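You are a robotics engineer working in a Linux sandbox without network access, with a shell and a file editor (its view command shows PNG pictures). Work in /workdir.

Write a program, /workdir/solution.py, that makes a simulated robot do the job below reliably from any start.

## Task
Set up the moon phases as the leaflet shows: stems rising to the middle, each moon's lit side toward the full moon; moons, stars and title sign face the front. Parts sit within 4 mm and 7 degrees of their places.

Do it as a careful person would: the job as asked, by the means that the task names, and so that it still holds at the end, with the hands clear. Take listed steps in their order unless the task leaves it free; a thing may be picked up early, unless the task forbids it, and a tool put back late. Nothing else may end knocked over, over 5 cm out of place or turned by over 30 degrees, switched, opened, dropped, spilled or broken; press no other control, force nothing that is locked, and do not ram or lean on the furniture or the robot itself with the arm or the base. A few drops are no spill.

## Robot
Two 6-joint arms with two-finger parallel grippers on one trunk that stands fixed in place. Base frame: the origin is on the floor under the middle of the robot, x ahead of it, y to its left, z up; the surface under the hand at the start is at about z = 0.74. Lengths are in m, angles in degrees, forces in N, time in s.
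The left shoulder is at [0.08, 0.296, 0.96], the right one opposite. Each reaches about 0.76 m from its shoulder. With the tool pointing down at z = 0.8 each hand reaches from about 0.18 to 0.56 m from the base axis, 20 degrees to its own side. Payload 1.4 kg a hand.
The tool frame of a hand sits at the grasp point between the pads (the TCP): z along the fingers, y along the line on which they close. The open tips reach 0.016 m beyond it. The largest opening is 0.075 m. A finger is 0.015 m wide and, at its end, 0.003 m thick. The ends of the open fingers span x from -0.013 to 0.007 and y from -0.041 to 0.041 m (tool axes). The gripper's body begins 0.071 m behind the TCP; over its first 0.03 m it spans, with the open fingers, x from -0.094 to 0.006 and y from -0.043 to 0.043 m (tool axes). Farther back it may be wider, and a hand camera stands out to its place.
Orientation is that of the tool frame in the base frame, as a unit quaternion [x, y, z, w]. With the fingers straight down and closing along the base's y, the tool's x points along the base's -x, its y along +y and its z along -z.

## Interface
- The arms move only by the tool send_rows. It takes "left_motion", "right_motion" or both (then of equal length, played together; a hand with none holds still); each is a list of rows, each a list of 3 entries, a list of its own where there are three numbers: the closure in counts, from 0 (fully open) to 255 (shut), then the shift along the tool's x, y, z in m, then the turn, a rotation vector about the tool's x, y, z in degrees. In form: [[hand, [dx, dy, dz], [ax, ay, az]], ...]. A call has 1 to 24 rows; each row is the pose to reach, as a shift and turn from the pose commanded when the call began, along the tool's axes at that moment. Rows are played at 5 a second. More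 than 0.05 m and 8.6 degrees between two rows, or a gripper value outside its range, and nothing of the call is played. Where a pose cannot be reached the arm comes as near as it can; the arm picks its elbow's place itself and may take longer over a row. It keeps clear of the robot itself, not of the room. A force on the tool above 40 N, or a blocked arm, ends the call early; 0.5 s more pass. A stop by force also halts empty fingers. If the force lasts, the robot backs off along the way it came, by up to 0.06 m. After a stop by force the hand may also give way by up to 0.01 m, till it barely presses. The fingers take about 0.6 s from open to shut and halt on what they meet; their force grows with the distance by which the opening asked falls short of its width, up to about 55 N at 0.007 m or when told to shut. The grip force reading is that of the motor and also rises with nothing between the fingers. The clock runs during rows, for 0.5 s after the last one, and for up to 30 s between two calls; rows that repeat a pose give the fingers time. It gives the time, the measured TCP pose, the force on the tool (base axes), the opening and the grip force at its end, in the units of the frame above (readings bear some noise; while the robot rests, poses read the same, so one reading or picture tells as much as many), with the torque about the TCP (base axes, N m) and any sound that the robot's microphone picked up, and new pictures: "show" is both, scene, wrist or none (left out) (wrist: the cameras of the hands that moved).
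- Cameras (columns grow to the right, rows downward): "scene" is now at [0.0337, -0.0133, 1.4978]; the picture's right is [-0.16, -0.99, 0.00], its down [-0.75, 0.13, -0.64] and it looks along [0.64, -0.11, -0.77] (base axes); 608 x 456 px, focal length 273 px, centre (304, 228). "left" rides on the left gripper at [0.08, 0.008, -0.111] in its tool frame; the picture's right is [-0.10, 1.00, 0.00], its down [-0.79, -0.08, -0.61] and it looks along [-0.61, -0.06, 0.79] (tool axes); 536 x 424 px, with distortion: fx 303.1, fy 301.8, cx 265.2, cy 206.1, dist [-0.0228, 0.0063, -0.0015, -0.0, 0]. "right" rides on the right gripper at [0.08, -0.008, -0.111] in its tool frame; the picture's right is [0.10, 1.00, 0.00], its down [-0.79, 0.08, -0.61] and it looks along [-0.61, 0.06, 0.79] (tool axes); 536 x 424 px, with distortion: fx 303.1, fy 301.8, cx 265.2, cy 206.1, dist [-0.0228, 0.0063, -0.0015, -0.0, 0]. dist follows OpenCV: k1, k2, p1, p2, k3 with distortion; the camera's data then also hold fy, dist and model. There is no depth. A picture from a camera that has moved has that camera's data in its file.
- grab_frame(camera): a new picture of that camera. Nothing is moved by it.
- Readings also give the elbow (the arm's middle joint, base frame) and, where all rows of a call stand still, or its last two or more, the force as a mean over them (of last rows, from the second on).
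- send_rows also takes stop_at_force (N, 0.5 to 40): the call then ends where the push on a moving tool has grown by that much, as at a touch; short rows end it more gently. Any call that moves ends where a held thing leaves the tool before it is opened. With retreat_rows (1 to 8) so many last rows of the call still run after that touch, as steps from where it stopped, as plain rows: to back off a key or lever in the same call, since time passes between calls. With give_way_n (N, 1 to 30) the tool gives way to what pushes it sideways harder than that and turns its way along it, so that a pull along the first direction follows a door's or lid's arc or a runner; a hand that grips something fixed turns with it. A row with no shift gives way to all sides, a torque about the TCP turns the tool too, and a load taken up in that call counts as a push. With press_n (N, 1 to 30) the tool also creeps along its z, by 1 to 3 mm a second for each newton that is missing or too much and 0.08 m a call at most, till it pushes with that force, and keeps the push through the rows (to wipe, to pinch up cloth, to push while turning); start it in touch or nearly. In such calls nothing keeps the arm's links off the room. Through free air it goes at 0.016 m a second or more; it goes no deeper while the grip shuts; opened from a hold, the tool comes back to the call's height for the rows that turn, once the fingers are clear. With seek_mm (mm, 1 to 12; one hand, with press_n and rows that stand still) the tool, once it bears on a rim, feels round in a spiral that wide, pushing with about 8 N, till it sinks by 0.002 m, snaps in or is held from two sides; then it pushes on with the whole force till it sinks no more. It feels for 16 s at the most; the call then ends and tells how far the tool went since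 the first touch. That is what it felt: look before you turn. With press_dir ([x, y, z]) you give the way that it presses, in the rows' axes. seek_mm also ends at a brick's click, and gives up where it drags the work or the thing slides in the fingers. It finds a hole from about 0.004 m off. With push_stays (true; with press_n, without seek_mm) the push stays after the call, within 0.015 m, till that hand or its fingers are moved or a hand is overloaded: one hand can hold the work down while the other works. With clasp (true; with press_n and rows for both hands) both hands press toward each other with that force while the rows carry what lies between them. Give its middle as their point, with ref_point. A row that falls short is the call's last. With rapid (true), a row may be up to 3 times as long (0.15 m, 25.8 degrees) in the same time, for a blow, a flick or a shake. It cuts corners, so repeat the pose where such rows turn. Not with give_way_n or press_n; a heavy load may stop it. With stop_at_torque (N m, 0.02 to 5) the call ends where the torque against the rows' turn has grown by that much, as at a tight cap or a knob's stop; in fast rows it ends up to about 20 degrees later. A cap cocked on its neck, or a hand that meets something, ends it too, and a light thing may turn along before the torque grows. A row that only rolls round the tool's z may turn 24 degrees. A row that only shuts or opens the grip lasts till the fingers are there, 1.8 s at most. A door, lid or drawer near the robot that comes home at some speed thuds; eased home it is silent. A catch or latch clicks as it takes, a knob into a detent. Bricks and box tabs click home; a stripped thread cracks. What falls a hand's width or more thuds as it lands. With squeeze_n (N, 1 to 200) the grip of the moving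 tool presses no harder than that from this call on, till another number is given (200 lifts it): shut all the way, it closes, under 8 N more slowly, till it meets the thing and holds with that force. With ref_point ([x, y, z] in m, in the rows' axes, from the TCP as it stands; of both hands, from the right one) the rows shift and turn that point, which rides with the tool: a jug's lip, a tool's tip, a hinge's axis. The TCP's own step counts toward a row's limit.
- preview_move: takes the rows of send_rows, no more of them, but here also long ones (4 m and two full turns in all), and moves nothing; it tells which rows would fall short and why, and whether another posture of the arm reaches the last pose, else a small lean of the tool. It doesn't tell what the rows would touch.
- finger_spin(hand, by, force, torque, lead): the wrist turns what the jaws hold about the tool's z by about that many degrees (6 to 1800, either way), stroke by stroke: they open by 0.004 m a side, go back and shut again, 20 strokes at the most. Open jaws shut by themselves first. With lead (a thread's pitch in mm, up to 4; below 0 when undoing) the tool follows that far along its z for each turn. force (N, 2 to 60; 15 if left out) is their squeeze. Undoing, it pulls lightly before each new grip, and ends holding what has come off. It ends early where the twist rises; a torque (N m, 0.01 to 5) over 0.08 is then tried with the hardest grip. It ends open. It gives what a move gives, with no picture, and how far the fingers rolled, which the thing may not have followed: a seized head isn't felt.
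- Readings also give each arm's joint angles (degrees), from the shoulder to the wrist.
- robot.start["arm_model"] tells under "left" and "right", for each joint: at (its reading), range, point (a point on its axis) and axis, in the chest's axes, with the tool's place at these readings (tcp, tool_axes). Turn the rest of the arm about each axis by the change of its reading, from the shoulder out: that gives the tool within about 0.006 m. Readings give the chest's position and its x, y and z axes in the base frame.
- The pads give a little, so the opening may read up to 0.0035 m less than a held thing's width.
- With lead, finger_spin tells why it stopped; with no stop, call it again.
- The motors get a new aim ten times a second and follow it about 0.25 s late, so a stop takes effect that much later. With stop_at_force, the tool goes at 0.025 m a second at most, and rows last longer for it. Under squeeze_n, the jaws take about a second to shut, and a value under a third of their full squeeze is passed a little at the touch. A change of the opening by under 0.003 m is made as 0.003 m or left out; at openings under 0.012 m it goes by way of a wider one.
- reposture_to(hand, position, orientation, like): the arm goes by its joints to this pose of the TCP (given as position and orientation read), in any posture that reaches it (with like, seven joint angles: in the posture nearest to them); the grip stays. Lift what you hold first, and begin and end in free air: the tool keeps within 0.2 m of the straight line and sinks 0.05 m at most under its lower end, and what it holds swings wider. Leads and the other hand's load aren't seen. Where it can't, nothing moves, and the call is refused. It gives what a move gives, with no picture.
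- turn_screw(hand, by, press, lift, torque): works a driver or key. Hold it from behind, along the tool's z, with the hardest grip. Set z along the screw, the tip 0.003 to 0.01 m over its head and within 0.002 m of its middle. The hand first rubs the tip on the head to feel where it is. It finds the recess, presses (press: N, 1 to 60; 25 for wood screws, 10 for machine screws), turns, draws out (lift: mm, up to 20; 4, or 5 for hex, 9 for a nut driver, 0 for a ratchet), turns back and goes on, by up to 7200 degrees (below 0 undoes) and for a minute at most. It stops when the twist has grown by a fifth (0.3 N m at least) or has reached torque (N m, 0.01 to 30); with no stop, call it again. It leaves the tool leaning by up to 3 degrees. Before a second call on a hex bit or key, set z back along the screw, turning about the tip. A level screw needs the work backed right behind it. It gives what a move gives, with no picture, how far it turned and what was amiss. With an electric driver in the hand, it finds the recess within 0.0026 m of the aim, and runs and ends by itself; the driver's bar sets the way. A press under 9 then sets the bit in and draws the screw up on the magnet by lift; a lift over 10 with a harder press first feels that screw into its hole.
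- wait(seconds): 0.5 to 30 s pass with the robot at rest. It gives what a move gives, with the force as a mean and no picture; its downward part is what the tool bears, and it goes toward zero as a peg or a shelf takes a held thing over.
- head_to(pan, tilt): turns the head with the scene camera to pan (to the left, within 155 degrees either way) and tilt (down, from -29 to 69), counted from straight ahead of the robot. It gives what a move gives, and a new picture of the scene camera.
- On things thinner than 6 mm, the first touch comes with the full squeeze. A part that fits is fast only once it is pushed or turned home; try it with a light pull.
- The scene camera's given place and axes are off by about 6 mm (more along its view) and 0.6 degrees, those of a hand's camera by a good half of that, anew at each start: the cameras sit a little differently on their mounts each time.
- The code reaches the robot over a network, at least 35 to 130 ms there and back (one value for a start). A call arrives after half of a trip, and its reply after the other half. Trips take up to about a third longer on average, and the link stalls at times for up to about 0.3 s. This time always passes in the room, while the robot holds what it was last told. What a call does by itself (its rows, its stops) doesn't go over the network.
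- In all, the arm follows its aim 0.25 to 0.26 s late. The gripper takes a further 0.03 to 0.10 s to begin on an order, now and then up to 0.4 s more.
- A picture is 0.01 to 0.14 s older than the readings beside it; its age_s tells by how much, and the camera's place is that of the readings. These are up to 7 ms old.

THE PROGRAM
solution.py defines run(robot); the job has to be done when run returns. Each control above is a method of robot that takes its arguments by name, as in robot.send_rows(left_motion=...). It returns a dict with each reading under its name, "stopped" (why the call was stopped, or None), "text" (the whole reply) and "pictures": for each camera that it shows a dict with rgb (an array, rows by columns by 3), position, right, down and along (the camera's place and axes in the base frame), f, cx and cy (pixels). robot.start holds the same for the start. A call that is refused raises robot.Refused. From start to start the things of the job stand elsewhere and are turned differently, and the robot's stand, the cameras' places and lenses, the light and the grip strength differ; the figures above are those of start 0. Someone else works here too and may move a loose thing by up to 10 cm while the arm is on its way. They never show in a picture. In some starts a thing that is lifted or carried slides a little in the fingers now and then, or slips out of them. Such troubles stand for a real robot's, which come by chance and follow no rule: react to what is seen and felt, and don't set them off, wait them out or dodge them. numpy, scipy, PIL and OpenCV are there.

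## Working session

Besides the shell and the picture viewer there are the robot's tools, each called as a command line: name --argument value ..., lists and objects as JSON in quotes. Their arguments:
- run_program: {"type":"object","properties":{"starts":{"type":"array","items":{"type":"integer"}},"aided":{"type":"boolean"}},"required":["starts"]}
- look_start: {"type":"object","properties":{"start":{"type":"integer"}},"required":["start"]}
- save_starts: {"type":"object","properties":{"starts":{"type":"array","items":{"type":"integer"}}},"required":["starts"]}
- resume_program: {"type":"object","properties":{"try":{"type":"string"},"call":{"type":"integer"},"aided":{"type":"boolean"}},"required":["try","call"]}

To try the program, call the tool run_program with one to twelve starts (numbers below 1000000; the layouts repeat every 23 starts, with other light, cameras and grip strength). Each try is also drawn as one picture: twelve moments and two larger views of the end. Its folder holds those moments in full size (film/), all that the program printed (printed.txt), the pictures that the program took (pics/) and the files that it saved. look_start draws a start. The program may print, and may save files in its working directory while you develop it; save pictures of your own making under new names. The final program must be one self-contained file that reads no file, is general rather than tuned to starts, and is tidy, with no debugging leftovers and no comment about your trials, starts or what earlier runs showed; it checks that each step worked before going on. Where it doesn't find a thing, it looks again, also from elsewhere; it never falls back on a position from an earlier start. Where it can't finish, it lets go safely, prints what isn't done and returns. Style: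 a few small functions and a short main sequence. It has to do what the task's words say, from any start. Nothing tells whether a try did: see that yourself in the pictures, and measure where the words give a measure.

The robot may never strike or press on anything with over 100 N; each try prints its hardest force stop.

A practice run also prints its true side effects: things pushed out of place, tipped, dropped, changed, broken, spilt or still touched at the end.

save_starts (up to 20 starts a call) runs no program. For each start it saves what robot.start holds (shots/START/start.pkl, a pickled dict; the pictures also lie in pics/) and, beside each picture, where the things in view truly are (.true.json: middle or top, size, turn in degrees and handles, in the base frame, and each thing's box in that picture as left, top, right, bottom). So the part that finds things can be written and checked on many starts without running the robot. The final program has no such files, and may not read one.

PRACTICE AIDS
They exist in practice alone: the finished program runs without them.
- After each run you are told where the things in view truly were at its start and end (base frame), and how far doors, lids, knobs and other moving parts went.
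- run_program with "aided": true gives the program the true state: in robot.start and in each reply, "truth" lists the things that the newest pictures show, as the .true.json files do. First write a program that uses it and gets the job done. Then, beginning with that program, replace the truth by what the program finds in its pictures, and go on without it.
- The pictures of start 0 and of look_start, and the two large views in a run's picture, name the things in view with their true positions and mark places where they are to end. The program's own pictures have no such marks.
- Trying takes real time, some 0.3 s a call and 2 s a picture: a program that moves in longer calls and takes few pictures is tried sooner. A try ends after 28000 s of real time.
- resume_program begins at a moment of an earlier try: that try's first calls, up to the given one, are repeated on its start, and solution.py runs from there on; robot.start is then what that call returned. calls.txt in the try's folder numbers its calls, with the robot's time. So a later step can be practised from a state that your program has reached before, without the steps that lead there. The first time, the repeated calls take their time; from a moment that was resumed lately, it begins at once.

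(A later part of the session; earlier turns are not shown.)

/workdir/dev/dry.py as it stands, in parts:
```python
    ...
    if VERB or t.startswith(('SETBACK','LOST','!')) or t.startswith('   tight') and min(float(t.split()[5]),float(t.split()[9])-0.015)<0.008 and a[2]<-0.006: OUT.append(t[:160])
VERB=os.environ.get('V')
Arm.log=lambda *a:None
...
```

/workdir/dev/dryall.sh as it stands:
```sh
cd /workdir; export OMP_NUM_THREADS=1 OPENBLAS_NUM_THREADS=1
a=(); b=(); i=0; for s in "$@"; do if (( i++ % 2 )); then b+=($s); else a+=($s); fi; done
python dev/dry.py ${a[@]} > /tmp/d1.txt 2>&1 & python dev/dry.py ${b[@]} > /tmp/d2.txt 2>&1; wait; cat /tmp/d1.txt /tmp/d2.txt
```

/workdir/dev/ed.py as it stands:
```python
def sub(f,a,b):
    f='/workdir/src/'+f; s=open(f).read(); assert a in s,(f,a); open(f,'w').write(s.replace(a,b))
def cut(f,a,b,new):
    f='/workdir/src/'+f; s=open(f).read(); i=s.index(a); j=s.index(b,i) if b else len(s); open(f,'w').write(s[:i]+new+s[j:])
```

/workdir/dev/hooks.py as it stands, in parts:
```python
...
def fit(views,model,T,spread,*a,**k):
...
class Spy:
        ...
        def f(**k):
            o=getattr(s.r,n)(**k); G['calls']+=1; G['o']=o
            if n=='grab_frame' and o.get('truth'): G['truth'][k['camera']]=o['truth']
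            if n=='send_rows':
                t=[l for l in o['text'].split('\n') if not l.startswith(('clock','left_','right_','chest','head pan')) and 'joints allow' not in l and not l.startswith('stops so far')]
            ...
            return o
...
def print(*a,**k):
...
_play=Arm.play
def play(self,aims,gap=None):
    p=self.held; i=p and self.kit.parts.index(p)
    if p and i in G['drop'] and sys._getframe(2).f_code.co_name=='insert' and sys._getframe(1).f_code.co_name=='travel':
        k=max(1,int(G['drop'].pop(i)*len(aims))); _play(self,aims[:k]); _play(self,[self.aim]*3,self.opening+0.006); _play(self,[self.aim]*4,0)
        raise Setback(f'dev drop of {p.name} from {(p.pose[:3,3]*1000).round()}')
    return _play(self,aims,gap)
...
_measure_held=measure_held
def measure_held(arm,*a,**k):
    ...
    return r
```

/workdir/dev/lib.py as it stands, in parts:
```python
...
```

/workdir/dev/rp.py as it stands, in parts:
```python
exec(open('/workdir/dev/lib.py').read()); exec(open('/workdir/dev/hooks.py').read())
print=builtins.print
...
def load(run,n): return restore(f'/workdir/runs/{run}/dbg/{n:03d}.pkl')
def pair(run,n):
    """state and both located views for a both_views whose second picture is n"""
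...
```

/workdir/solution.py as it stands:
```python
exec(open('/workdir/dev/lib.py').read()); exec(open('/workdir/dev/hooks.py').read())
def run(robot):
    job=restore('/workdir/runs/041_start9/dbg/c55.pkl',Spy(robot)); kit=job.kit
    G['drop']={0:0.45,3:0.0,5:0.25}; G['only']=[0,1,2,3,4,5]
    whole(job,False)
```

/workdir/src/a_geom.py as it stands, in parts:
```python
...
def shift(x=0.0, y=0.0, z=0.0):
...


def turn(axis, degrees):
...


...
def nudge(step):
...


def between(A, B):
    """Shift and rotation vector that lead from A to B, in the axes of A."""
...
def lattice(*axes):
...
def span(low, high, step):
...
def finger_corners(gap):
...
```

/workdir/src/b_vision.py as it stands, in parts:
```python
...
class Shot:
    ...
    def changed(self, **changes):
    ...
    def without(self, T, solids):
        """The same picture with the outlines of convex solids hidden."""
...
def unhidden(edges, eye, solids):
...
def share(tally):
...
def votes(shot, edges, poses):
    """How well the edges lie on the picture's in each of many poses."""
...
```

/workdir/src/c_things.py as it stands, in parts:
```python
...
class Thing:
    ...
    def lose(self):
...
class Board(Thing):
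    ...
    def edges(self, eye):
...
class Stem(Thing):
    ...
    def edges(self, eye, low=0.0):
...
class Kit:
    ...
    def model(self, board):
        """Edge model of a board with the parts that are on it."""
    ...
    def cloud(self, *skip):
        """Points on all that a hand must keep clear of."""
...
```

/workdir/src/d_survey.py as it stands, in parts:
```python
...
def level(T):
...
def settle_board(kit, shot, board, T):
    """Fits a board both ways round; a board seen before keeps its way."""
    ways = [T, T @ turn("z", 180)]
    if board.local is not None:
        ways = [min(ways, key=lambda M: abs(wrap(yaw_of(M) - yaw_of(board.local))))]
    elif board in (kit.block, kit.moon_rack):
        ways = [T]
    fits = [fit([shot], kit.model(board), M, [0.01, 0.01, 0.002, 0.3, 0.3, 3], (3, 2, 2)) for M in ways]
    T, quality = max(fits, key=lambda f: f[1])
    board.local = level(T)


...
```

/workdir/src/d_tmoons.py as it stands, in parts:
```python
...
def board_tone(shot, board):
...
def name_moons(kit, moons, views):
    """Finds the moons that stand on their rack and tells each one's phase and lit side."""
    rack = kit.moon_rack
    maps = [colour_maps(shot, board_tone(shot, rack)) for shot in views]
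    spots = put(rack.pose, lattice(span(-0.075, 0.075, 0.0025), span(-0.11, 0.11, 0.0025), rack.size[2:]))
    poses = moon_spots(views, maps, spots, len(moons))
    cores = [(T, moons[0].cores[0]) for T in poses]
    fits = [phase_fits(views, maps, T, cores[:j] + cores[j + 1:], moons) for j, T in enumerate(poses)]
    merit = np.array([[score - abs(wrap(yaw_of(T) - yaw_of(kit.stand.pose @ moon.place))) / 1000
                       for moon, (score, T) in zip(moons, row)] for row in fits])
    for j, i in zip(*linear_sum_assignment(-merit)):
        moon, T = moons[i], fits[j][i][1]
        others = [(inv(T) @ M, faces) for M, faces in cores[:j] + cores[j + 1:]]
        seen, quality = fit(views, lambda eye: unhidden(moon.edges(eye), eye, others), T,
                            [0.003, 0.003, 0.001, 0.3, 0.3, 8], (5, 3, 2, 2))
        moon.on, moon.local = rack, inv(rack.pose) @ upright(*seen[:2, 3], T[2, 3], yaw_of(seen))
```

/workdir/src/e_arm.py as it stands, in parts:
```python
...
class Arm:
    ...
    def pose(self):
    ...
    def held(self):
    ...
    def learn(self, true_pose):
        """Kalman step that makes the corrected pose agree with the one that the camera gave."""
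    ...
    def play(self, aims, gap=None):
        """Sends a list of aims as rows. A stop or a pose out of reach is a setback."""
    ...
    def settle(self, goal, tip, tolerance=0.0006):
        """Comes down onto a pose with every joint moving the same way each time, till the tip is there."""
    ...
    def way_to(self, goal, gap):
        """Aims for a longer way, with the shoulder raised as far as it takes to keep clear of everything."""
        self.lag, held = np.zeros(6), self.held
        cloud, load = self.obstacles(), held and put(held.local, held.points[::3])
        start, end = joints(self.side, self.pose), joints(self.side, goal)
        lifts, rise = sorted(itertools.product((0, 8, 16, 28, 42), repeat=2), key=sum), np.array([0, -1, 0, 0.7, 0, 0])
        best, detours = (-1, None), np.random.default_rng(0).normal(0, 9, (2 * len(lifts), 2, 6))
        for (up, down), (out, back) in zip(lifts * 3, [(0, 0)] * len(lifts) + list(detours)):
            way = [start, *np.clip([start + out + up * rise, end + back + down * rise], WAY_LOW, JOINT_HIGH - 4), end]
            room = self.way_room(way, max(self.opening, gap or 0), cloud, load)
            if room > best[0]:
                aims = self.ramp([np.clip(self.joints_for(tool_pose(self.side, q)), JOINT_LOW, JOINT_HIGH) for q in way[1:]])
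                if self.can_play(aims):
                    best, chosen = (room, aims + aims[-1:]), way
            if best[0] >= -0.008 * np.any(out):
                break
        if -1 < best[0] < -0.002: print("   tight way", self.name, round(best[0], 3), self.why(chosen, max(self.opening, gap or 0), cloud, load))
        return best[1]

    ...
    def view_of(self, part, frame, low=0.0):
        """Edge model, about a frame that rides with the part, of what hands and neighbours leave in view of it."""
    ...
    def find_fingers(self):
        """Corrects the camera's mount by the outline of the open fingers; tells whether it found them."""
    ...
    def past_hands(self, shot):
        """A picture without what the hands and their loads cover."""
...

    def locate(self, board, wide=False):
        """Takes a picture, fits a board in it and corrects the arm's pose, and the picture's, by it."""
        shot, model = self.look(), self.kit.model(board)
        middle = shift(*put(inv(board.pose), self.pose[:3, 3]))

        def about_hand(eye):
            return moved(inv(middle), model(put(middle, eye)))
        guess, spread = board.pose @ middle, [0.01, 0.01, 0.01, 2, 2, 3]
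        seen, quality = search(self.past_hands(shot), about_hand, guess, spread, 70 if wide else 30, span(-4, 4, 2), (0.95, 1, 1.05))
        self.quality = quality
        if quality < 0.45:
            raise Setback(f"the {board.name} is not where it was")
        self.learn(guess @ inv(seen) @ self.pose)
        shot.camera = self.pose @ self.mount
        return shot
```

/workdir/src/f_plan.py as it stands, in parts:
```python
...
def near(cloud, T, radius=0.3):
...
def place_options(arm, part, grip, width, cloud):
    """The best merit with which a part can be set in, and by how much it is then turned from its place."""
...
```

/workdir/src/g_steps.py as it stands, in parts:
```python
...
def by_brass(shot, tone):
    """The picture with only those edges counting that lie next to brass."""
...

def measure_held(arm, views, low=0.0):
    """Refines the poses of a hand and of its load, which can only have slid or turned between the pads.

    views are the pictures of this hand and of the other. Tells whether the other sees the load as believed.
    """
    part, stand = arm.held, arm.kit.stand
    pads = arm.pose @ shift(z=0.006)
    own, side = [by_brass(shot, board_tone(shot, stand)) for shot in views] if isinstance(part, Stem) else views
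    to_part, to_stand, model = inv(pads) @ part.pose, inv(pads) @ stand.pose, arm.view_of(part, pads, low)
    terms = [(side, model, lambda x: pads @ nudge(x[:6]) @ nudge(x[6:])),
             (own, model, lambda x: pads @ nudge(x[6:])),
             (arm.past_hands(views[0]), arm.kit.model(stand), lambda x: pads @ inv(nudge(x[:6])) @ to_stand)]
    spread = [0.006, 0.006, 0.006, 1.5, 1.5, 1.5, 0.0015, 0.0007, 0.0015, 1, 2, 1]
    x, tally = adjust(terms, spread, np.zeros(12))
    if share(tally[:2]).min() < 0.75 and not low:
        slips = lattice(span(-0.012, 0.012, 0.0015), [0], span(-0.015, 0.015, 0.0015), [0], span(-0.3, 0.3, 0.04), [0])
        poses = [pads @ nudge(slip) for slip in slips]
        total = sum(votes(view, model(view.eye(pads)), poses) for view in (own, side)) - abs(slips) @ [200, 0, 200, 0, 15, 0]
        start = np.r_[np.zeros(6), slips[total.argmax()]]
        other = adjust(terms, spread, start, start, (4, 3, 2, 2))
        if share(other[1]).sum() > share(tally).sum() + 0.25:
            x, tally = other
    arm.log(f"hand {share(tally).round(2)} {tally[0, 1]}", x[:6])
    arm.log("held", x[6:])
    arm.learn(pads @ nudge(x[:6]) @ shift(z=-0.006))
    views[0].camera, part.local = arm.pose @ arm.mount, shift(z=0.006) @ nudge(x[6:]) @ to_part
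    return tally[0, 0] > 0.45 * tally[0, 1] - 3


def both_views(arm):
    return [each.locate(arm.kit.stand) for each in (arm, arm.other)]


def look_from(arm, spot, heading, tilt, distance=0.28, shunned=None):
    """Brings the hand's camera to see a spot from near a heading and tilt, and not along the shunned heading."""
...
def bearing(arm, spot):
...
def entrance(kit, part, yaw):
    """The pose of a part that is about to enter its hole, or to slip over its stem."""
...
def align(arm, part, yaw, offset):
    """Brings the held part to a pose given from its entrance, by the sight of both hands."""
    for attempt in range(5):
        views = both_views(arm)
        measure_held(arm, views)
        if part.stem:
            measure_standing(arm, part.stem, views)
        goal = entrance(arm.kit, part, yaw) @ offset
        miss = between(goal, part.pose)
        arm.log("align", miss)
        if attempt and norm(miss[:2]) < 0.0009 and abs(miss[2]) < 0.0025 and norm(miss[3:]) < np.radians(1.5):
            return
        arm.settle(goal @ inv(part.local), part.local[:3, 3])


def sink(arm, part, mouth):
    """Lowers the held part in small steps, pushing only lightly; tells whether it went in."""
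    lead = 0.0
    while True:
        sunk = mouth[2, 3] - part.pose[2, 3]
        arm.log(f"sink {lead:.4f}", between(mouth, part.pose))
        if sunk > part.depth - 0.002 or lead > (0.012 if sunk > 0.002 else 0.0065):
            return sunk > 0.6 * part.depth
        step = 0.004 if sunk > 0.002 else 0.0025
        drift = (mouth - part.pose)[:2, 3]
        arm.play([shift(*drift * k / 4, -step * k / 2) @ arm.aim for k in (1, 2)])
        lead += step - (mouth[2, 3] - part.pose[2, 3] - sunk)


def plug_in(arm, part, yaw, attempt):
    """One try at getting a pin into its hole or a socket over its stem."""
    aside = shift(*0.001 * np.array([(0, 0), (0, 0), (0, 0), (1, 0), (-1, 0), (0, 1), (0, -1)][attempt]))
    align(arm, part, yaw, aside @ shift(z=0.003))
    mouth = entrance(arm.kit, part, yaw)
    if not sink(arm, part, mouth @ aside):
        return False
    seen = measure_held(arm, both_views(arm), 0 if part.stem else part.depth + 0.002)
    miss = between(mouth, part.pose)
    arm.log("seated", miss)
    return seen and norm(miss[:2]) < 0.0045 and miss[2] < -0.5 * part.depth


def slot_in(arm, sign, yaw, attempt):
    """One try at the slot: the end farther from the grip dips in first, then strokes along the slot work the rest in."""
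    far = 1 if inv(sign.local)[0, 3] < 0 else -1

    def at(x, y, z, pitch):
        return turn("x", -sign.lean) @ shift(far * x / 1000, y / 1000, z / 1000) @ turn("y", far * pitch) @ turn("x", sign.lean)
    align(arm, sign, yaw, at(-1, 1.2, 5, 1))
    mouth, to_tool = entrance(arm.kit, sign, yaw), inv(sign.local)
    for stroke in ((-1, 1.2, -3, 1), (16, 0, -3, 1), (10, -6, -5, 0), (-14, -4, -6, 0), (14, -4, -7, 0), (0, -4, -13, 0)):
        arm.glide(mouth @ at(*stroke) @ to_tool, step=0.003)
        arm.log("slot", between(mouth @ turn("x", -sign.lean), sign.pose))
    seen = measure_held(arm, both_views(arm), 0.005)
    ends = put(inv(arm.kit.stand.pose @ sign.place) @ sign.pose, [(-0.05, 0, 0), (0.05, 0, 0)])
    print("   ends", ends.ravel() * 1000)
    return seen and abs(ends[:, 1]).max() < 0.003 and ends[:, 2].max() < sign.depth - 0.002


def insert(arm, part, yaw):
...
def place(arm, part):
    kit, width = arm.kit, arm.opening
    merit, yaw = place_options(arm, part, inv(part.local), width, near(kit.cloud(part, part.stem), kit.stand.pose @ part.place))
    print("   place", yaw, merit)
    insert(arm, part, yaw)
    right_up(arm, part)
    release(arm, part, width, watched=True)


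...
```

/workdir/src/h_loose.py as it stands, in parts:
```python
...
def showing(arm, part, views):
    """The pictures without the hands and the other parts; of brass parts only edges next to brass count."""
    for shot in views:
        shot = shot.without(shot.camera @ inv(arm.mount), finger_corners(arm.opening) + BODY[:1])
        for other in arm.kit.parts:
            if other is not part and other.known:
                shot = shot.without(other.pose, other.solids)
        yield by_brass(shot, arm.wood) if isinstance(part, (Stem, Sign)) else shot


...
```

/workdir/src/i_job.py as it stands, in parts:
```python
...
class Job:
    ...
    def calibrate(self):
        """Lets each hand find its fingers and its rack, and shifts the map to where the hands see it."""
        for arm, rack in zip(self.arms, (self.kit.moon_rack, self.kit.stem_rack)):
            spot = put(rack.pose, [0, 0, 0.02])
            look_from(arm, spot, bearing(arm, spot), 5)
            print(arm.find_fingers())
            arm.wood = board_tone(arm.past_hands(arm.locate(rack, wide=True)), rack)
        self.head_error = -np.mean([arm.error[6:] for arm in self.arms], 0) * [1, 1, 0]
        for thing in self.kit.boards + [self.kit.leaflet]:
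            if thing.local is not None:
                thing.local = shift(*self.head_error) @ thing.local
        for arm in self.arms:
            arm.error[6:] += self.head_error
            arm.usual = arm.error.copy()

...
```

View /workdir/v/a.png

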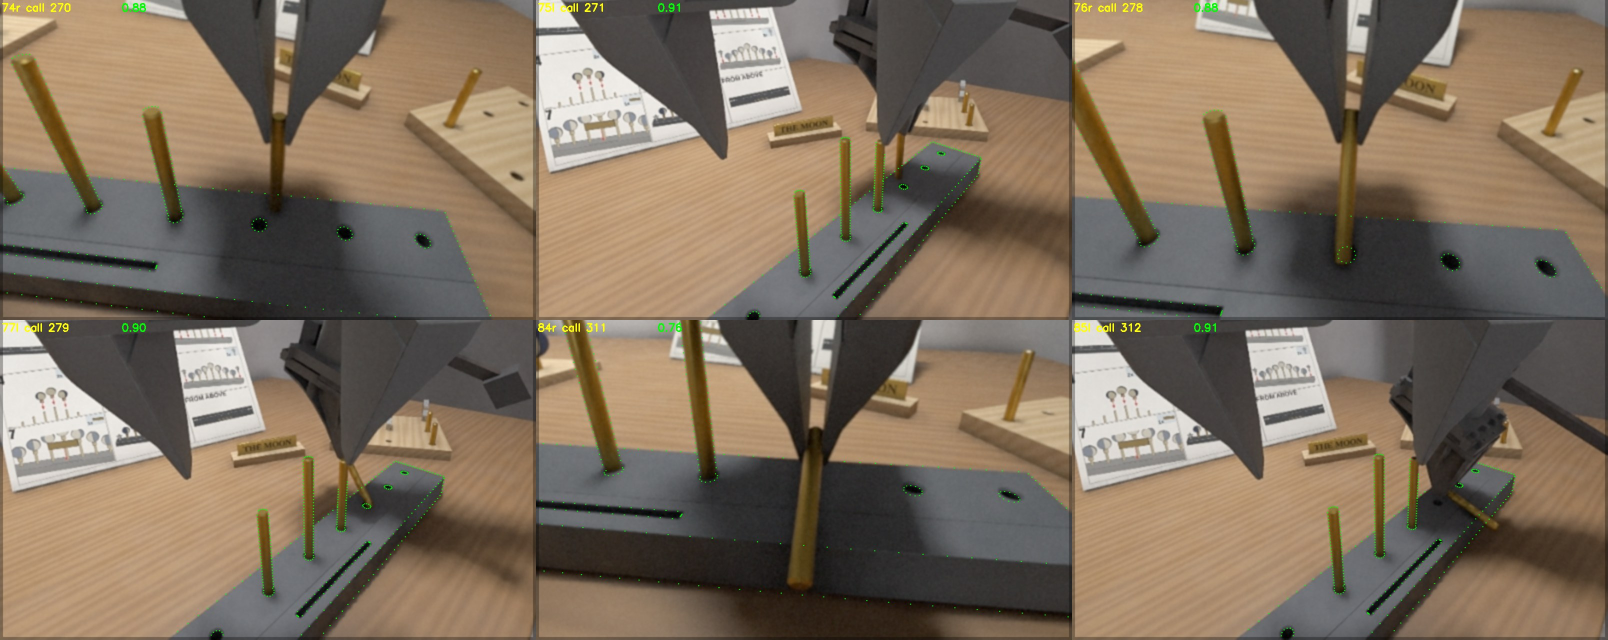

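```bash
cd /workdir && cat > /tmp/e4.py <<'E'
import sys; sys.path.insert(0,'/workdir/dev')
from ed import *
sub('g_steps.py','''        slips = lattice(span(-0.012, 0.012, 0.0015), [0], span(-0.015, 0.015, 0.0015), [0], span(-0.3, 0.3, 0.04), [0])
        poses = [pads @ nudge(slip) for slip in slips]
        total = sum(votes(view, model(view.eye(pads)), poses) for view in (own, side)) - abs(slips) @ [200, 0, 200, 0, 15, 0]
        start = np.r_[np.zeros(6), slips[total.argmax()]]
''','''        slips = lattice(span(-0.012, 0.012, 0.0015), span(-0.033, 0.015, 0.0015), span(-45, 45, 2.5))
        across, along = np.cross([0, 1, 0], to_part[:3, 2]), to_part[:3, 2]
        poses = [turn("y", angle) @ shift(*a * across + b * along) for a, b, angle in slips]
        total = sum(votes(arm.past_parts(view, part, part.stem), model(view.eye(pads)), pads @ poses) for view in (own, side))
        start = np.r_[np.zeros(6), between(np.eye(4), poses[(total - abs(slips) @ [200, 150, 0.2]).argmax()])]
''')
sub('e_arm.py','''    def locate(self''','''    def past_parts(self, shot, *kept):
        """A picture without what the parts cover, but for those to be kept."""
        for part in self.kit.parts:
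            if part.known and part not in kept:
                shot = shot.without(part.pose, part.solids)
        return shot

    def locate(self''')
sub('h_loose.py','''        shot = shot.without(shot.camera @ inv(arm.mount), finger_corners(arm.opening) + BODY[:1])
        for other in arm.kit.parts:
            if other is not part and other.known:
                shot = shot.without(other.pose, other.solids)
''','''        shot = arm.past_parts(shot, part).without(shot.camera @ inv(arm.mount), finger_corners(arm.opening) + BODY[:1])
''')
sub('g_steps.py','''by the sight of both hands."""
    for attempt in range(5):
        views = both_views(arm)
        measure_held(arm, views)
''','''by the sight of both hands; tells whether they see it."""
    for attempt in range(5):
        views = both_views(arm)
        if not measure_held(arm, views):
            print("SETBACK (unseen in align)")
            return False
''')
sub('g_steps.py','''np.radians(1.5):
            return
        arm.settle(goal @ inv(part.local), part.local[:3, 3])
''','''np.radians(1.5):
            break
        arm.settle(goal @ inv(part.local), part.local[:3, 3])
    return True
''')
sub('g_steps.py','''    align(arm, part, yaw, aside @ shift(z=0.003))
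    mouth = entrance(arm.kit, part, yaw)
    if not sink(arm, part, mouth @ aside):
        return False
''','''    if not (align(arm, part, yaw, aside @ shift(z=0.003)) and sink(arm, part, entrance(arm.kit, part, yaw) @ aside)):
        return False
''')
sub('g_steps.py','''    miss = between(mouth, part.pose)
    arm.log("seated", miss)''','''    miss = between(entrance(arm.kit, part, yaw), part.pose)
    arm.log("seated", miss)''')
sub('g_steps.py','''    align(arm, sign, yaw, at(-1, 1.2, 5, 1))
''','''    if not align(arm, sign, yaw, at(-1, 1.2, 5, 1)):
        return False
''')
sub('g_steps.py','''        drift = (mouth - part.pose)[:2, 3]
        arm.play([shift(*drift * k / 4, -step''','''        drift = (mouth - part.pose)[:2, 3]
        if norm(drift) > 0.006:
            return False
        arm.play([shift(*drift * k / 4, -step''')
s=open('/workdir/dev/hooks.py').read()
s=s.replace("""_play(self,[self.aim]*3,self.opening+0.006); _play(self,[self.aim]*4,0)
""","""p.lose(); _play(self,[self.aim]*5,self.opening+0.006)
""").replace("(p.pose[:3,3]*1000)","(p.last_seen[:3,3]*1000)")
open('/workdir/dev/hooks.py','w').write(s)
E
python /tmp/e4.py; cat > dev/t24.py <<'E'
exec(open('/workdir/dev/rp.py').read())
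for n in (75,77,79,81,83):
    j,arm,views=pair('045_start9',n); t=time.time(); r=_measure_held(arm,views); print(r,time.time()-t)
E
python dev/t24.py | grep -v " q "; grep -h " hand \[" runs/033_start*/dbg/log.txt runs/04[145]_start9/dbg/log.txt | python -c "
import sys,re,numpy as np
R=[[float(x) for x in re.findall(r'[\d.]+',l.split('hand')[1].split(']')[0])]+[float(l.split('hand')[1].split(']')[1].split()[0])] for l in sys.stdin if 'in hand' not in l]
R=np.array(R); hits=R[:,0]*np.maximum(R[:,3],16); print(len(R),(hits<=0.45*R[:,3]-3).sum(),(R[:,:2].min(1)<0.75).sum(),np.percentile(R[:,0],[2,5,10,50]),np.percentile(R[:,3],[2,5,10,50]))"
```

```text
  [0] r hand [0.82 0.74 0.87] 40.0 [-0.1  0.1  0.1  0.   0.  -0. ]
  [0] r held [-1.6 -0.   0.6  0.2 -0.9 -0. ]
True 1.897911548614502
  [0] r hand [0.75 0.6  0.88] 21.0 [ 0. -0. -0. -0. -0.  0.]
  [0] r held [ 1.4  0.1 -0.3  0.1  2.1 -0. ]
True 2.0132603645324707
  [0] r hand [0.93 0.9  0.81] 44.0 [-0.   0.   0.1  0.  -0.   0. ]
  [0] r held [16.2  0.1 11.2 -0.1 42.2  0. ]
True 2.1725893020629883
  [0] r hand [0.54 0.7  0.83] 41.0 [-0. -0. -0. -0.  0. -0.]
  [0] r held [23.5 -0.2  5.4 -0.1 40.4  0.1]
True 2.4149322509765625
  [0] r hand [0.49 0.81 0.8 ] 41.0 [-0. -0. -0. -0.  0. -0.]
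  [0] r held [23.5 -0.3  6.8 -0.2 40.5  0.1]
True 2.0240166187286377
411 31 260 [0.   0.06 0.31 0.74] [ 4. 12. 21. 53.]
```

```bash
cd /workdir && for f in runs/033_start*/dbg/log.txt runs/04[1345]_start9/dbg/log.txt; do python - $f <<'E'
import sys,re
L=open(sys.argv[1]).read().split('\n'); name=''; out=[]
for i,l in enumerate(L):
    if re.match(r'\S.* (left|right) 0\.0',l) or l.startswith('PART'): name=l[:22]
    if ' hand [' in l and 'in hand' not in l:
        s=[float(x) for x in re.findall(r'[\d.]+',l.split('hand')[1].split(']')[0])]; n=float(l.split('hand')[1].split(']')[1].split()[0])
        if s[0]*max(n,16)<=0.45*n-3:
            nx=next(x for x in L[i+2:i+5] if 'TRUE' not in x); out.append(f"{name}|{l.split()[0]}{s[:2]}{n:.0f} {nx.split()[2]}")
print(sys.argv[1][5:16],*out,sep='\n  ')
E
done; cat > dev/t24.py <<'E'
exec(open('/workdir/dev/rp.py').read())
_adj=adjust
def adjust(t,s,x,*a):
    r=_adj(t,s,x,*a)
    if len(x)==12: print('  start',x[6:]*1000,'->',r[0][6:]*1000,r[1].ravel())
    return r
j,arm,views=pair('045_start9',75); r=_measure_held(arm,views)
E
python dev/t24.py
```

```text
033_start14
  50 mm stem left 0.008 |[167][0.31, 0.85]29 align
033_start17
033_start22
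033_start6/
041_start9/
  PART 86 0 116 mm stem|[20][0.17, 0.43]70 align
  PART 86 0 116 mm stem|[22][0.07, 0.08]59 align
  PART 86 0 116 mm stem|[24][0.11, 0.38]59 align
  PART 120 0 116 mm stem|[27][0.06, 0.36]65 align
  PART 120 0 116 mm stem|[29][0.02, 0.91]62 align
  PART 146 0 116 mm stem|[32][0.35, 0.1]54 align
  PART 146 0 116 mm stem|[34][0.09, 0.0]34 align
  PART 146 0 116 mm stem|[36][0.06, 0.0]34 align
  PART 212 1 94 mm stem|[45][0.13, 0.46]62 align
  PART 212 1 94 mm stem|[47][0.08, 0.14]54 align
  PART 212 1 94 mm stem|[49][0.09, 0.4]55 align
  PART 212 1 94 mm stem|[51][0.05, 0.25]55 align
  PART 212 1 94 mm stem|[53][0.04, 0.24]55 align
  PART 212 1 94 mm stem|[55][0.04, 0.17]24 seated
  PART 212 1 94 mm stem|[57][0.04, 0.31]55 align
  PART 212 1 94 mm stem|[59][0.06, 0.27]55 align
  PART 212 1 94 mm stem|[61][0.04, 0.12]24 seated
  PART 298 1 94 mm stem|[68][0.26, 0.45]35 align
  PART 298 1 94 mm stem|[70][0.31, 0.0]33 align
  PART 298 1 94 mm stem|[72][0.0, 0.0]23 align
  PART 298 1 94 mm stem|[76][0.0, 0.0]19 align
  PART 298 1 94 mm stem|[78][0.0, 0.0]14 align
  PART 298 1 94 mm stem|[80][0.0, 0.0]12 align
  PART 298 1 94 mm stem|[82][0.0, 0.0]13 align
  PART 298 1 94 mm stem|[84][0.0, 0.0]12 align
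  PART 532 2 94 mm stem|[110][0.32, 0.58]50 align
  PART 532 2 94 mm stem|[112][0.22, 0.43]38 align
043_start9/
  PART 273 2 94 mm stem|[71][0.22, 0.96]36 seated
044_start9/
045_start9/
  PART 264 3 72 mm stem|[81][0.12, 0.7]40 align
  PART 264 3 72 mm stem|[83][0.18, 0.64]40 align
  PART 327 3 72 mm stem|[109][0.39, 0.98]61 align
  [0] l stand q 0.91 [ 2.7  1.   0.2 -0.5  0.4 -0. ]
  start [0. 0. 0. 0. 0. 0.] -> [ -1.56  -0.04   0.62   2.65 -16.57  -0.64] [ 33.    40.    27.28  37.   280.24 322.  ]
  start [  5.38  -0.    24.93   0.   -43.63   0.  ] -> [  6.07  -0.21  25.15   7.37 -28.85  -1.58] [  1.     1.    25.    35.   280.74 323.  ]
  [0] r hand [0.82 0.74 0.87] 40.0 [-0.1  0.1  0.1  0.   0.  -0. ]
  [0] r held [-1.6 -0.   0.6  0.2 -0.9 -0. ]
```

```bash
cd /workdir && cat > /tmp/e5.py <<'E'
import sys; sys.path.insert(0,'/workdir/dev')
from ed import *
cut('g_steps.py','def measure_held(','def both_views','''def fit_held(arm, own, side, low):
    """The poses of a hand and of its load that fit this hand's picture and the other's, and the tallies of the fit."""
    part, stand, pads = arm.held, arm.kit.stand, arm.pose @ shift(z=0.006)
    to_part, to_stand, model = inv(pads) @ part.pose, inv(pads) @ stand.pose, arm.view_of(part, pads, low)
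    terms = [(side, model, lambda x: pads @ nudge(x[:6]) @ nudge(x[6:])),
             (own, model, lambda x: pads @ nudge(x[6:])),
             (arm.past_hands(own.changed(likely=np.ones_like(own.likely))), arm.kit.model(stand),
              lambda x: pads @ inv(nudge(x[:6])) @ to_stand)]
    x, tally = adjust(terms, [0.006, 0.006, 0.006, 1.5, 1.5, 1.5, 0.0015, 0.0007, 0.0015, 1, 2, 1], np.zeros(12))
    return pads @ nudge(x[:6]) @ shift(z=-0.006), shift(z=0.006) @ nudge(x[6:]) @ to_part, tally


def likeliest_slip(arm, views):
    """The pose in the hand that fits the pictures best, of all that a part gets by sliding and turning between the pads."""
    part, pads = arm.held, shift(z=0.006)
    slips = lattice(span(-0.012, 0.012, 0.0015), span(-0.033, 0.015, 0.0015), span(-45, 45, 2.5))
    along, model = part.local[:3, 2], arm.view_of(part, arm.pose)
    across = np.cross([0, 1, 0], along)
    moves = [pads @ turn("y", angle) @ shift(*a * across + b * along - pads[:3, 3]) for a, b, angle in slips]
    total = sum(votes(arm.past_parts(shot, part, part.stem), model(shot.eye(arm.pose)), arm.pose @ moves) for shot in views)
    return moves[(total - abs(slips) @ [200, 150, 0.2]).argmax()] @ part.local


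def measure_held(arm, views, low=0.0, carried=False):
    """Refines the poses of a hand and of its load by the pictures of both hands; tells whether the other one sees the load."""
    part = arm.held
    pair = [by_brass(shot, board_tone(shot, arm.kit.stand)) for shot in views] if isinstance(part, Stem) else views
    fits = [fit_held(arm, *pair, low)]
    if carried or share(fits[0][2][0]) < 0.6 and not low:
        part.local = likeliest_slip(arm, pair)
        fits.append(fit_held(arm, *pair, low))
    print("      merits", [(f[2][:2].ravel().round(), (f[2][:2] @ [1, -0.55]).sum().round()) for f in fits], between(fits[0][1], fits[-1][1])[:3] * 1000)
    true_pose, part.local, tally = fits[np.argmax([(f[2][:2] @ [1, -0.55]).sum() - 8 * k for k, f in enumerate(fits)])]
    arm.log(f"hand {share(tally).round(2)} {tally[0, 1]}", between(arm.pose, true_pose))
    arm.learn(true_pose)
    views[0].camera = arm.pose @ arm.mount
    return tally[0, 0] > 0.45 * tally[0, 1] - 3


''')
sub('g_steps.py','if not measure_held(arm, views):','if not measure_held(arm, views, carried=attempt == 0):')
E
python /tmp/e5.py; cat > dev/t24.py <<'E'
exec(open('/workdir/dev/rp.py').read())
import re
OUT=[]
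def print(*a):
    if 'merits' in a[0]: OUT.append(a)
Arm.log=lambda *a:None
for run in sys.argv[1:]:
    L=open(f'/workdir/runs/{run}/dbg/log.txt').read().split('\n'); first=True
    for l in L:
        if l.startswith('   place'): first=True
        if ' hand [' in l and 'in hand' not in l and first:
            first=False; n=int(l.split('[')[1].split(']')[0])
            j,arm,views=pair(run,n); r=_measure_held(arm,views,carried=True); m,d=OUT[-1][1:]
            builtins.print(n,arm.held.name[:8],r,m[0][0],m[1][0],m[1][1]-m[0][1],d.round(1),'<<<<' if m[1][1]-m[0][1]>8 else '')
E
(python dev/t24.py 045_start9 033_start6 > /tmp/a1.txt 2>&1 & python dev/t24.py 033_start22 > /tmp/a2.txt 2>&1; wait; cat /tmp/a1.txt /tmp/a2.txt | sed 's/  */ /g')
```

```text
24 116 mm s True [ 86. 105. 91. 102.] [ 97. 101. 91. 98.] 16.0 [-1. 0. 3.2] <<<<
39 94 mm st True [46. 65. 51. 59.] [46. 65. 51. 59.] 0.0 [0. 0. 0.] 
56 94 mm st True [21. 27. 29. 43.] [42. 45. 44. 51.] 22.0 [ 0.8 0. -8.6] <<<<
75 72 mm st True [33. 40. 27. 37.] [63. 66. 49. 62.] 24.0 [ -0.8 -0.3 -26.1] <<<<
105 72 mm st True [29. 58. 57. 57.] [58. 60. 57. 57.] 28.0 [-0.7 0. 0.1] <<<<
130 72 mm st True [34. 34. 34. 37.] [31. 31. 32. 35.] -2.0 [-0.2 -0. 0.2] 
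158 50 mm st True [36. 36. 35. 35.] [36. 36. 35. 35.] 0.0 [0. 0. 0.] 
19 116 mm s True [57. 71. 60. 66.] [61. 73. 59. 67.] 1.0 [ 1.1 0.2 -1.5] 
40 94 mm st True [34. 52. 45. 47.] [34. 52. 45. 47.] 0.0 [0. 0. 0.] 
55 94 mm st True [83. 83. 65. 80.] [81. 81. 64. 78.] 0.0 [-0.1 -0. 0.2] 
72 72 mm st True [61. 62. 38. 57.] [61. 62. 38. 57.] 0.0 [0. 0. 0.] 
85 72 mm st True [62. 62. 62. 66.] [62. 62. 62. 66.] 0.0 [0. 0. 0.] 
107 50 mm st True [37. 39. 25. 35.] [37. 39. 25. 35.] 0.0 [ 0. -0. 0.] 
122 50 mm st True [33. 34. 34. 35.] [31. 33. 32. 34.] -3.0 [-0.5 -0. 0.3] 
138 full moo True [31. 35. 49. 77.] [29. 34. 48. 77.] -3.0 [-0. 0. -0.2] 
153 gibbous True [16. 67. 50. 80.] [50. 76. 54. 78.] 34.0 [ -1.6 -1.4 -12.4] <<<<
173 gibbous True [44. 50. 41. 63.] [41. 54. 43. 64.] -4.0 [-0.3 0.1 -0.3] 
193 half moo True [37. 63. 53. 54.] [40. 65. 54. 54.] 3.0 [ 0.3 0. -0.1] 
215 half moo True [68. 73. 50. 56.] [56. 76. 49. 54.] -14.0 [ 0.8 -0.2 -1.4] 
231 crescent True [52. 73. 70. 82.] [62. 73. 70. 79.] 12.0 [ 0. 0. -0.] <<<<
257 crescent True [49. 60. 45. 55.] [52. 61. 40. 55.] -2.0 [-0.2 0.1 0.2] 
272 star True [47. 91. 67. 96.] [59. 99. 68. 97.] 8.0 [-0.1 -0. 0.2] 
294 star True [63. 84. 51. 92.] [77. 93. 63. 95.] 19.0 [ 1.6 0. -1.7] <<<<
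309 title si True [ 94. 118. 53. 81.] [ 49. 174. 63. 86.] -68.0 [ 11.3 0.5 -39.6] 
360 title si True [119. 142. 66. 86.] [121. 145. 68. 91.] -1.0 [-0. -0.1 -0.1] 
409 title si True [114. 144. 47. 77.] [113. 146. 53. 78.] 4.0 [-0.7 0.3 -0.2] 
20 116 mm s True [66. 70. 63. 67.] [66. 70. 58. 65.] -4.0 [-0. 0. -0.] 
35 94 mm st True [47. 47. 38. 43.] [47. 47. 38. 43.] 0.0 [ 0. -0. 0.] 
50 94 mm st True [54. 84. 73. 81.] [54. 82. 71. 79.] 0.0 [-0.1 -0. 0.2] 
91 72 mm st True [38. 45. 34. 41.] [38. 45. 34. 41.] 0.0 [ 0. -0. 0.] 
104 72 mm st True [40. 66. 64. 64.] [49. 65. 65. 66.] 10.0 [ 0.4 0. -0.4] <<<<
117 50 mm st True [28. 39. 22. 33.] [29. 37. 25. 31.] 6.0 [-1. 0.2 1.2] 
132 50 mm st True [40. 40. 39. 39.] [40. 40. 39. 39.] 0.0 [ 0. -0. 0.] 
150 full moo True [53. 64. 55. 70.] [53. 64. 57. 69.] 2.0 [-0.3 0. 0.2] 
170 gibbous True [29. 47. 67. 83.] [30. 46. 68. 83.] 3.0 [ 0. -0. 0.3] 
192 gibbous True [56. 76. 44. 64.] [57. 77. 45. 64.] 1.0 [-0. -0. -0.5] 
212 half moo True [52. 67. 59. 80.] [52. 67. 59. 80.] 0.0 [-0. 0. 0.] 
233 half moo True [30. 32. 59. 81.] [35. 42. 60. 81.] 0.0 [-0. -0.4 -0.4] 
258 crescent True [56. 70. 65. 81.] [56. 70. 65. 81.] 0.0 [0. 0. 0.] 
281 crescent True [48. 67. 40. 55.] [57. 71. 33. 58.] -2.0 [-1.6 0. -0.4] 
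294 star True [51. 98. 77. 89.] [43. 97. 77. 89.] -7.0 [ 0.3 0. -0.1] 
313 star True [ 73. 100. 55. 93.] [68. 95. 63. 90.] 7.0 [0.5 0.1 0.5] 
329 title si True [118. 145. 78. 89.] [ 82. 144. 67. 73.] -37.0 [ 0.7 -0. -0.9] 
382 title si True [113. 147. 78. 87.] [ 55. 174. 36. 87.] -115.0 [ 11.9 -0.8 -35.2] 
```

```bash
cd /workdir && cat > /tmp/e6.py <<'E'
import sys; sys.path.insert(0,'/workdir/dev')
from ed import *
sub('i_job.py','''            look_from(arm, spot, bearing(arm, spot), 5)
            print(arm.find_fingers())
''','''            for heading in (0, 30, -30):
                look_from(arm, spot, bearing(arm, spot) + heading, 5)
                if arm.find_fingers():
                    break
                print("SETBACK (fingers not found)")
''')
sub('g_steps.py','''    merit, yaw = place_options(arm, part, inv(part.local), width, near(kit.cloud(part, part.stem), kit.stand.pose @ part.place))
    print("   place", yaw, merit)
''','''    yaw = place_options(arm, part, inv(part.local), width, near(kit.cloud(part, part.stem), kit.stand.pose @ part.place))[1]
    print("   place", yaw)
''')
sub('e_arm.py','''                    best, chosen = (room, aims + aims[-1:]), way
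''','''                    best = room, aims + aims[-1:]
                    chosen = way
''')
sub('d_survey.py','''    T, quality = max(fits, key=lambda f: f[1])
    board.local = level(T)''','''    board.local = level(max(fits, key=lambda found: found[1])[0])''')
sub('d_tmoons.py','''        seen, quality = fit(views, lambda eye: unhidden(moon.edges(eye), eye, others), T,
                            [0.003, 0.003, 0.001, 0.3, 0.3, 8], (5, 3, 2, 2))''','''        seen, _ = fit(views, lambda eye: unhidden(moon.edges(eye), eye, others), T,
                      [0.003, 0.003, 0.001, 0.3, 0.3, 8], (5, 3, 2, 2))''')
E
python /tmp/e6.py; cat > dev/build.py <<'E'
import glob,re,ast,builtins,sys
src=''.join(open(f).read() for f in sorted(glob.glob('/workdir/src/*.py')))
drop=re.compile(r'^\s*(arm\.log\(|self\.arms\[0\]\.log\(|print\((?!"Gave up|"Not done)|board\.score =|self\.quality =|arms\[0\]\.merit =|if -1 < best\[0\]|chosen = way)')
out='\n'.join(l for l in src.split('\n') if not drop.match(l))
tree=ast.parse(out); open(sys.argv[1] if len(sys.argv)>1 else '/workdir/solution.py','w').write(out)
loads=[n.id for n in ast.walk(tree) if isinstance(n,ast.Name) and isinstance(n.ctx,ast.Load)]+[n.attr for n in ast.walk(tree) if isinstance(n,ast.Attribute) and isinstance(n.ctx,ast.Load)]
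for f in ast.walk(tree):
    if isinstance(f,(ast.FunctionDef,ast.ClassDef)) and f.name not in loads and f.name not in('run','__init__'): print('unused def',f.name)
    if isinstance(f,ast.FunctionDef):
        st={n.id for n in ast.walk(f) if isinstance(n,ast.Name) and isinstance(n.ctx,ast.Store)}|{a.arg for a in f.args.args}
        ld={n.id for n in ast.walk(f) if isinstance(n,ast.Name) and isinstance(n.ctx,ast.Load)}
        if st-ld-{'_','self'}: print('unused in',f.name,st-ld-{'_','self'})
stores={n.id for n in ast.walk(tree) if isinstance(n,ast.Name) and isinstance(n.ctx,ast.Store)}|{n.name for n in ast.walk(tree) if isinstance(n,(ast.FunctionDef,ast.ClassDef,ast.ExceptHandler))}|{n.arg for n in ast.walk(tree) if isinstance(n,ast.arg)}|{(n.asname or n.name) for n in ast.walk(tree) if isinstance(n,ast.alias)}
print('undefined',{n.id for n in ast.walk(tree) if isinstance(n,ast.Name)}-stores-set(dir(builtins)),'unused names',{s for s in stores if s and s not in loads}-{'_','run','__init__'})
print('unused attrs',{n.attr for n in ast.walk(tree) if isinstance(n,ast.Attribute) and isinstance(n.ctx,ast.Store)}-set(loads))
print(len(out.split('\n')),'lines; longest',max(map(len,out.split('\n'))))
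E
python dev/build.py; python -c "exec(open('/workdir/solution.py').read())"; grep -n "print\|log(" solution.py | grep -v "np.log\|footprint"; (timeout 560 bash dev/dryall.sh 0 1 2 4 6 10 2>&1 | cut -c1-140 | tail -40)
```

```text
unused in slot_in {'attempt'}
unused in edges {'low'}
undefined set() unused names set()
unused attrs set()
2046 lines; longest 135
2042:        print("Gave up:", setback)
2045:        print("Not done:", ", ".join(job.undone()))
Traceback (most recent call last):
  File "/workdir/dev/dry.py", line 66, in <module>
    try: j.set_part(p)
         ~~~~~~~~~~^^^
  File "<string>", line 97, in set_part
KeyError: 'calls'
Traceback (most recent call last):
  File "/workdir/dev/dry.py", line 66, in <module>
    try: j.set_part(p)
         ~~~~~~~~~~^^^
  File "<string>", line 97, in set_part
KeyError: 'calls'
```

```bash
cd /workdir && sed -i "s/^VERB=os.environ.get('V')/VERB=os.environ.get('V'); Job.set_part=_set_part/" dev/dry.py && (timeout 570 bash dev/dryall.sh 0 1 2 4 6 10 2>&1 | cut -c1-140 | tail -40)
```

```text
== 0 stand [0.42 0.01] -72 gain 10.6 grasps 22 rows 2408 t 77
! watch title sign left angle 159 dist 0.35 blind 0.4 clear 0.034 ease 13
== 2 stand [ 0.43 -0.03] -75 gain 2.6 grasps 22 rows 2504 t 104
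! watch star left angle 7 dist 0.34 blind 0.0 clear 0.029 ease 34
! watch title sign left angle 147 dist 0.35 blind 0.7 clear 0.036 ease 12
== 6 stand [0.42 0.01] -74 gain 18.1 grasps 23 rows 2531 t 92
! watch crescent moon right angle 13 dist 0.34 blind 0.0 clear 0.029 ease 42
== 1 stand [0.42 0.03] -76 gain 27.6 grasps 22 rows 2433 t 94
! watch title sign left angle 146 dist 0.35 blind 0.6 clear 0.031 ease 10
== 4 stand [0.43 0.07] -73 gain 7.1 grasps 21 rows 2334 t 104
! watch title sign left angle 141 dist 0.35 blind 0.7 clear 0.033 ease 29
== 10 stand [ 0.45 -0.05] -95 gain 6.3 grasps 23 rows 2604 t 72
```

run_program --starts '[207,212]' --aided false

```text
start 207: the program ran to its end; ended at 1275 s after 1014 calls; force stops 0; side effects: none; picture: runs/046_start207/film.png
truly, at the start (base frame, m): slate stand middle [0.512, -0.053, 0.753], turned -82.0 degrees; shortest stem middle [0.482, -0.375, 0.769], turned 75.0 degrees; crescent moon middle [0.483, 0.269, 0.783], turned -63.0 degrees; short stem middle [0.559, -0.339, 0.78], turned 75.0 degrees; half moon middle [0.555, 0.391, 0.783], turned -2.0 degrees; tall stem middle [0.594, -0.462, 0.791], turned 75.0 degrees; gibbous moon middle [0.398, 0.304, 0.783], turned -63.0 degrees; tallest stem middle [0.608, -0.409, 0.802], turned 75.0 degrees; full moon middle [0.504, 0.358, 0.783], turned -63.0 degrees; tall stem middle [0.531, -0.445, 0.791], turned 75.0 degrees; gibbous moon middle [0.541, 0.287, 0.783], turned 117.0 degrees; short stem middle [0.622, -0.356, 0.78], turned 75.0 degrees; half moon middle [0.434, 0.232, 0.783], turned 117.0 degrees; shortest stem middle [0.497, -0.322, 0.769], turned 75.0 degrees; crescent moon middle [0.447, 0.34, 0.783], turned -63.0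 degrees; star pin middle [0.468, -0.428, 0.772], turned -105.0 degrees
truly, at the end (base frame, m): slate stand middle [0.416, -0.013, 0.753], turned -73.0 degrees; shortest stem middle [0.469, -0.154, 0.773], turned 129.0 degrees; crescent moon middle [0.383, 0.131, 0.815], turned -70.0 degrees; short stem middle [0.455, -0.106, 0.784], turned 97.0 degrees; half moon middle [0.397, 0.083, 0.837], turned -73.0 degrees; tall stem middle [0.412, 0.037, 0.795], turned 127.0 degrees; gibbous moon middle [0.412, 0.038, 0.858], turned -73.0 degrees; tallest stem middle [0.426, -0.01, 0.806], turned 127.0 degrees; full moon middle [0.426, -0.01, 0.88], turned -73.0 degrees; tall stem middle [0.44, -0.057, 0.795], turned 123.0 degrees; gibbous moon middle [0.44, -0.053, 0.859], turned 108.0 degrees; short stem middle [0.397, 0.085, 0.784], turned 126.0 degrees; half moon middle [0.455, -0.105, 0.837], turned 106.0 degrees; shortest stem middle [0.383, 0.133, 0.773], turned 137.0 degrees; crescent moon middle [0.469, -0.153, 0.815], turned 107.0 degrees; star pin middle [0.482, -0.197, 0.776], turned -73.0 degrees

start 212: the program ran to its end; ended at 1301 s after 1004 calls; force stops 0; side effects: none; picture: runs/046_start212/film.png
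truly, at the start (base frame, m): slate stand middle [0.398, 0.085, 0.753], turned -17.0 degrees; shortest stem middle [0.466, -0.344, 0.769], turned 65.0 degrees; crescent moon middle [0.4, 0.262, 0.783], turned -94.0 degrees; short stem middle [0.548, -0.321, 0.78], turned 65.0 degrees; half moon middle [0.524, 0.307, 0.783], turned 86.0 degrees; tall stem middle [0.561, -0.448, 0.791], turned 65.0 degrees; gibbous moon middle [0.346, 0.337, 0.783], turned -94.0 degrees; tallest stem middle [0.584, -0.398, 0.802], turned 65.0 degrees; full moon middle [0.466, 0.327, 0.783], turned -94.0 degrees; tall stem middle [0.502, -0.421, 0.791], turned 65.0 degrees; gibbous moon middle [0.459, 0.247, 0.783], turned 86.0 degrees; short stem middle [0.607, -0.348, 0.78], turned 65.0 degrees; half moon middle [0.34, 0.257, 0.783], turned 86.0 degrees; crescent moon middle [0.407, 0.342, 0.783], turned -94.0 degrees; star pin middle [0.443, -0.394, 0.772], turned -115.0 degrees; star pin middle [0.525, -0.371, 0.772], turned -115.0 degrees
truly, at the end (base frame, m): slate stand middle [0.398, -0.019, 0.753], turned -71.0 degrees; shortest stem middle [0.456, -0.157, 0.773], turned 83.0 degrees; crescent moon middle [0.359, 0.124, 0.815], turned -70.0 degrees; short stem middle [0.439, -0.11, 0.784], turned 91.0 degrees; half moon middle [0.439, -0.109, 0.837], turned 109.0 degrees; tall stem middle [0.391, 0.031, 0.795], turned 119.0 degrees; gibbous moon middle [0.391, 0.031, 0.858], turned -71.0 degrees; tallest stem middle [0.407, -0.016, 0.806], turned 119.0 degrees; full moon middle [0.407, -0.016, 0.88], turned -72.0 degrees; tall stem middle [0.423, -0.063, 0.795], turned 106.0 degrees; gibbous moon middle [0.423, -0.063, 0.858], turned 110.0 degrees; short stem middle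 [0.375, 0.078, 0.784], turned 119.0 degrees; half moon middle [0.375, 0.077, 0.837], turned -71.0 degrees; shortest stem middle [0.358, 0.126, 0.773], turned 129.0 degrees; crescent moon middle [0.455, -0.156, 0.815], turned 109.0 degrees; star pin middle [0.471, -0.2, 0.776], turned -71.0 degrees
```

View /workdir/runs/046_start207/film.png

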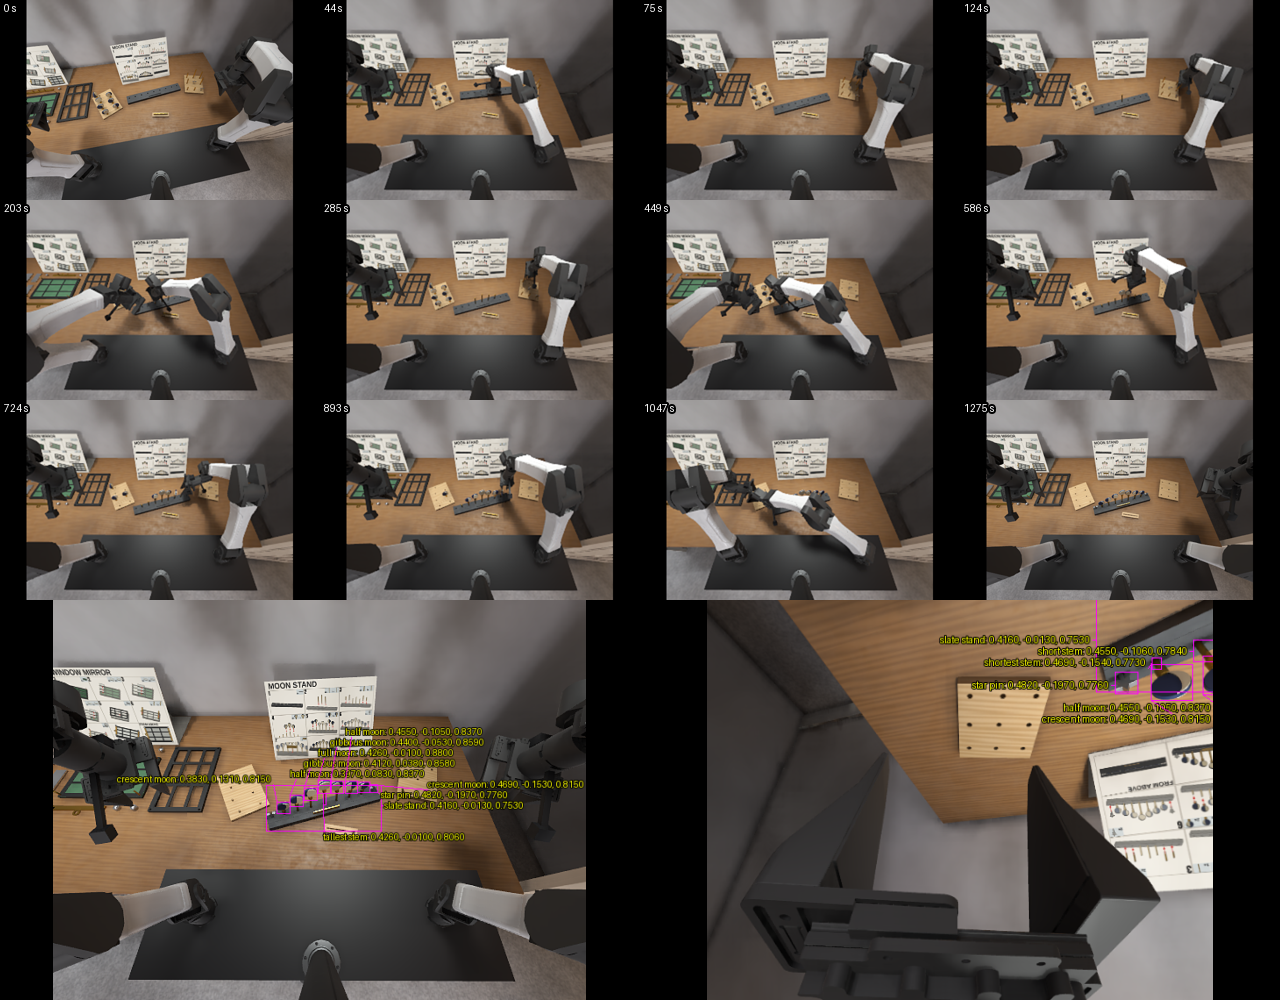

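```bash
cd /workdir; cat runs/046_start*/printed.txt; ls runs/046_start207 runs/046_start207/film; cp solution.py /workdir/dev/final_v1.py
```

```text
runs/046_start207:
calls.txt
film
film.png
pics
printed.txt
solution.py

runs/046_start207/film:
00_0s.png
01_44s.png
02_75s.png
03_124s.png
04_203s.png
05_285s.png
06_449s.png
07_586s.png
08_724s.png
09_893s.png
10_1047s.png
11_1275s.png
```

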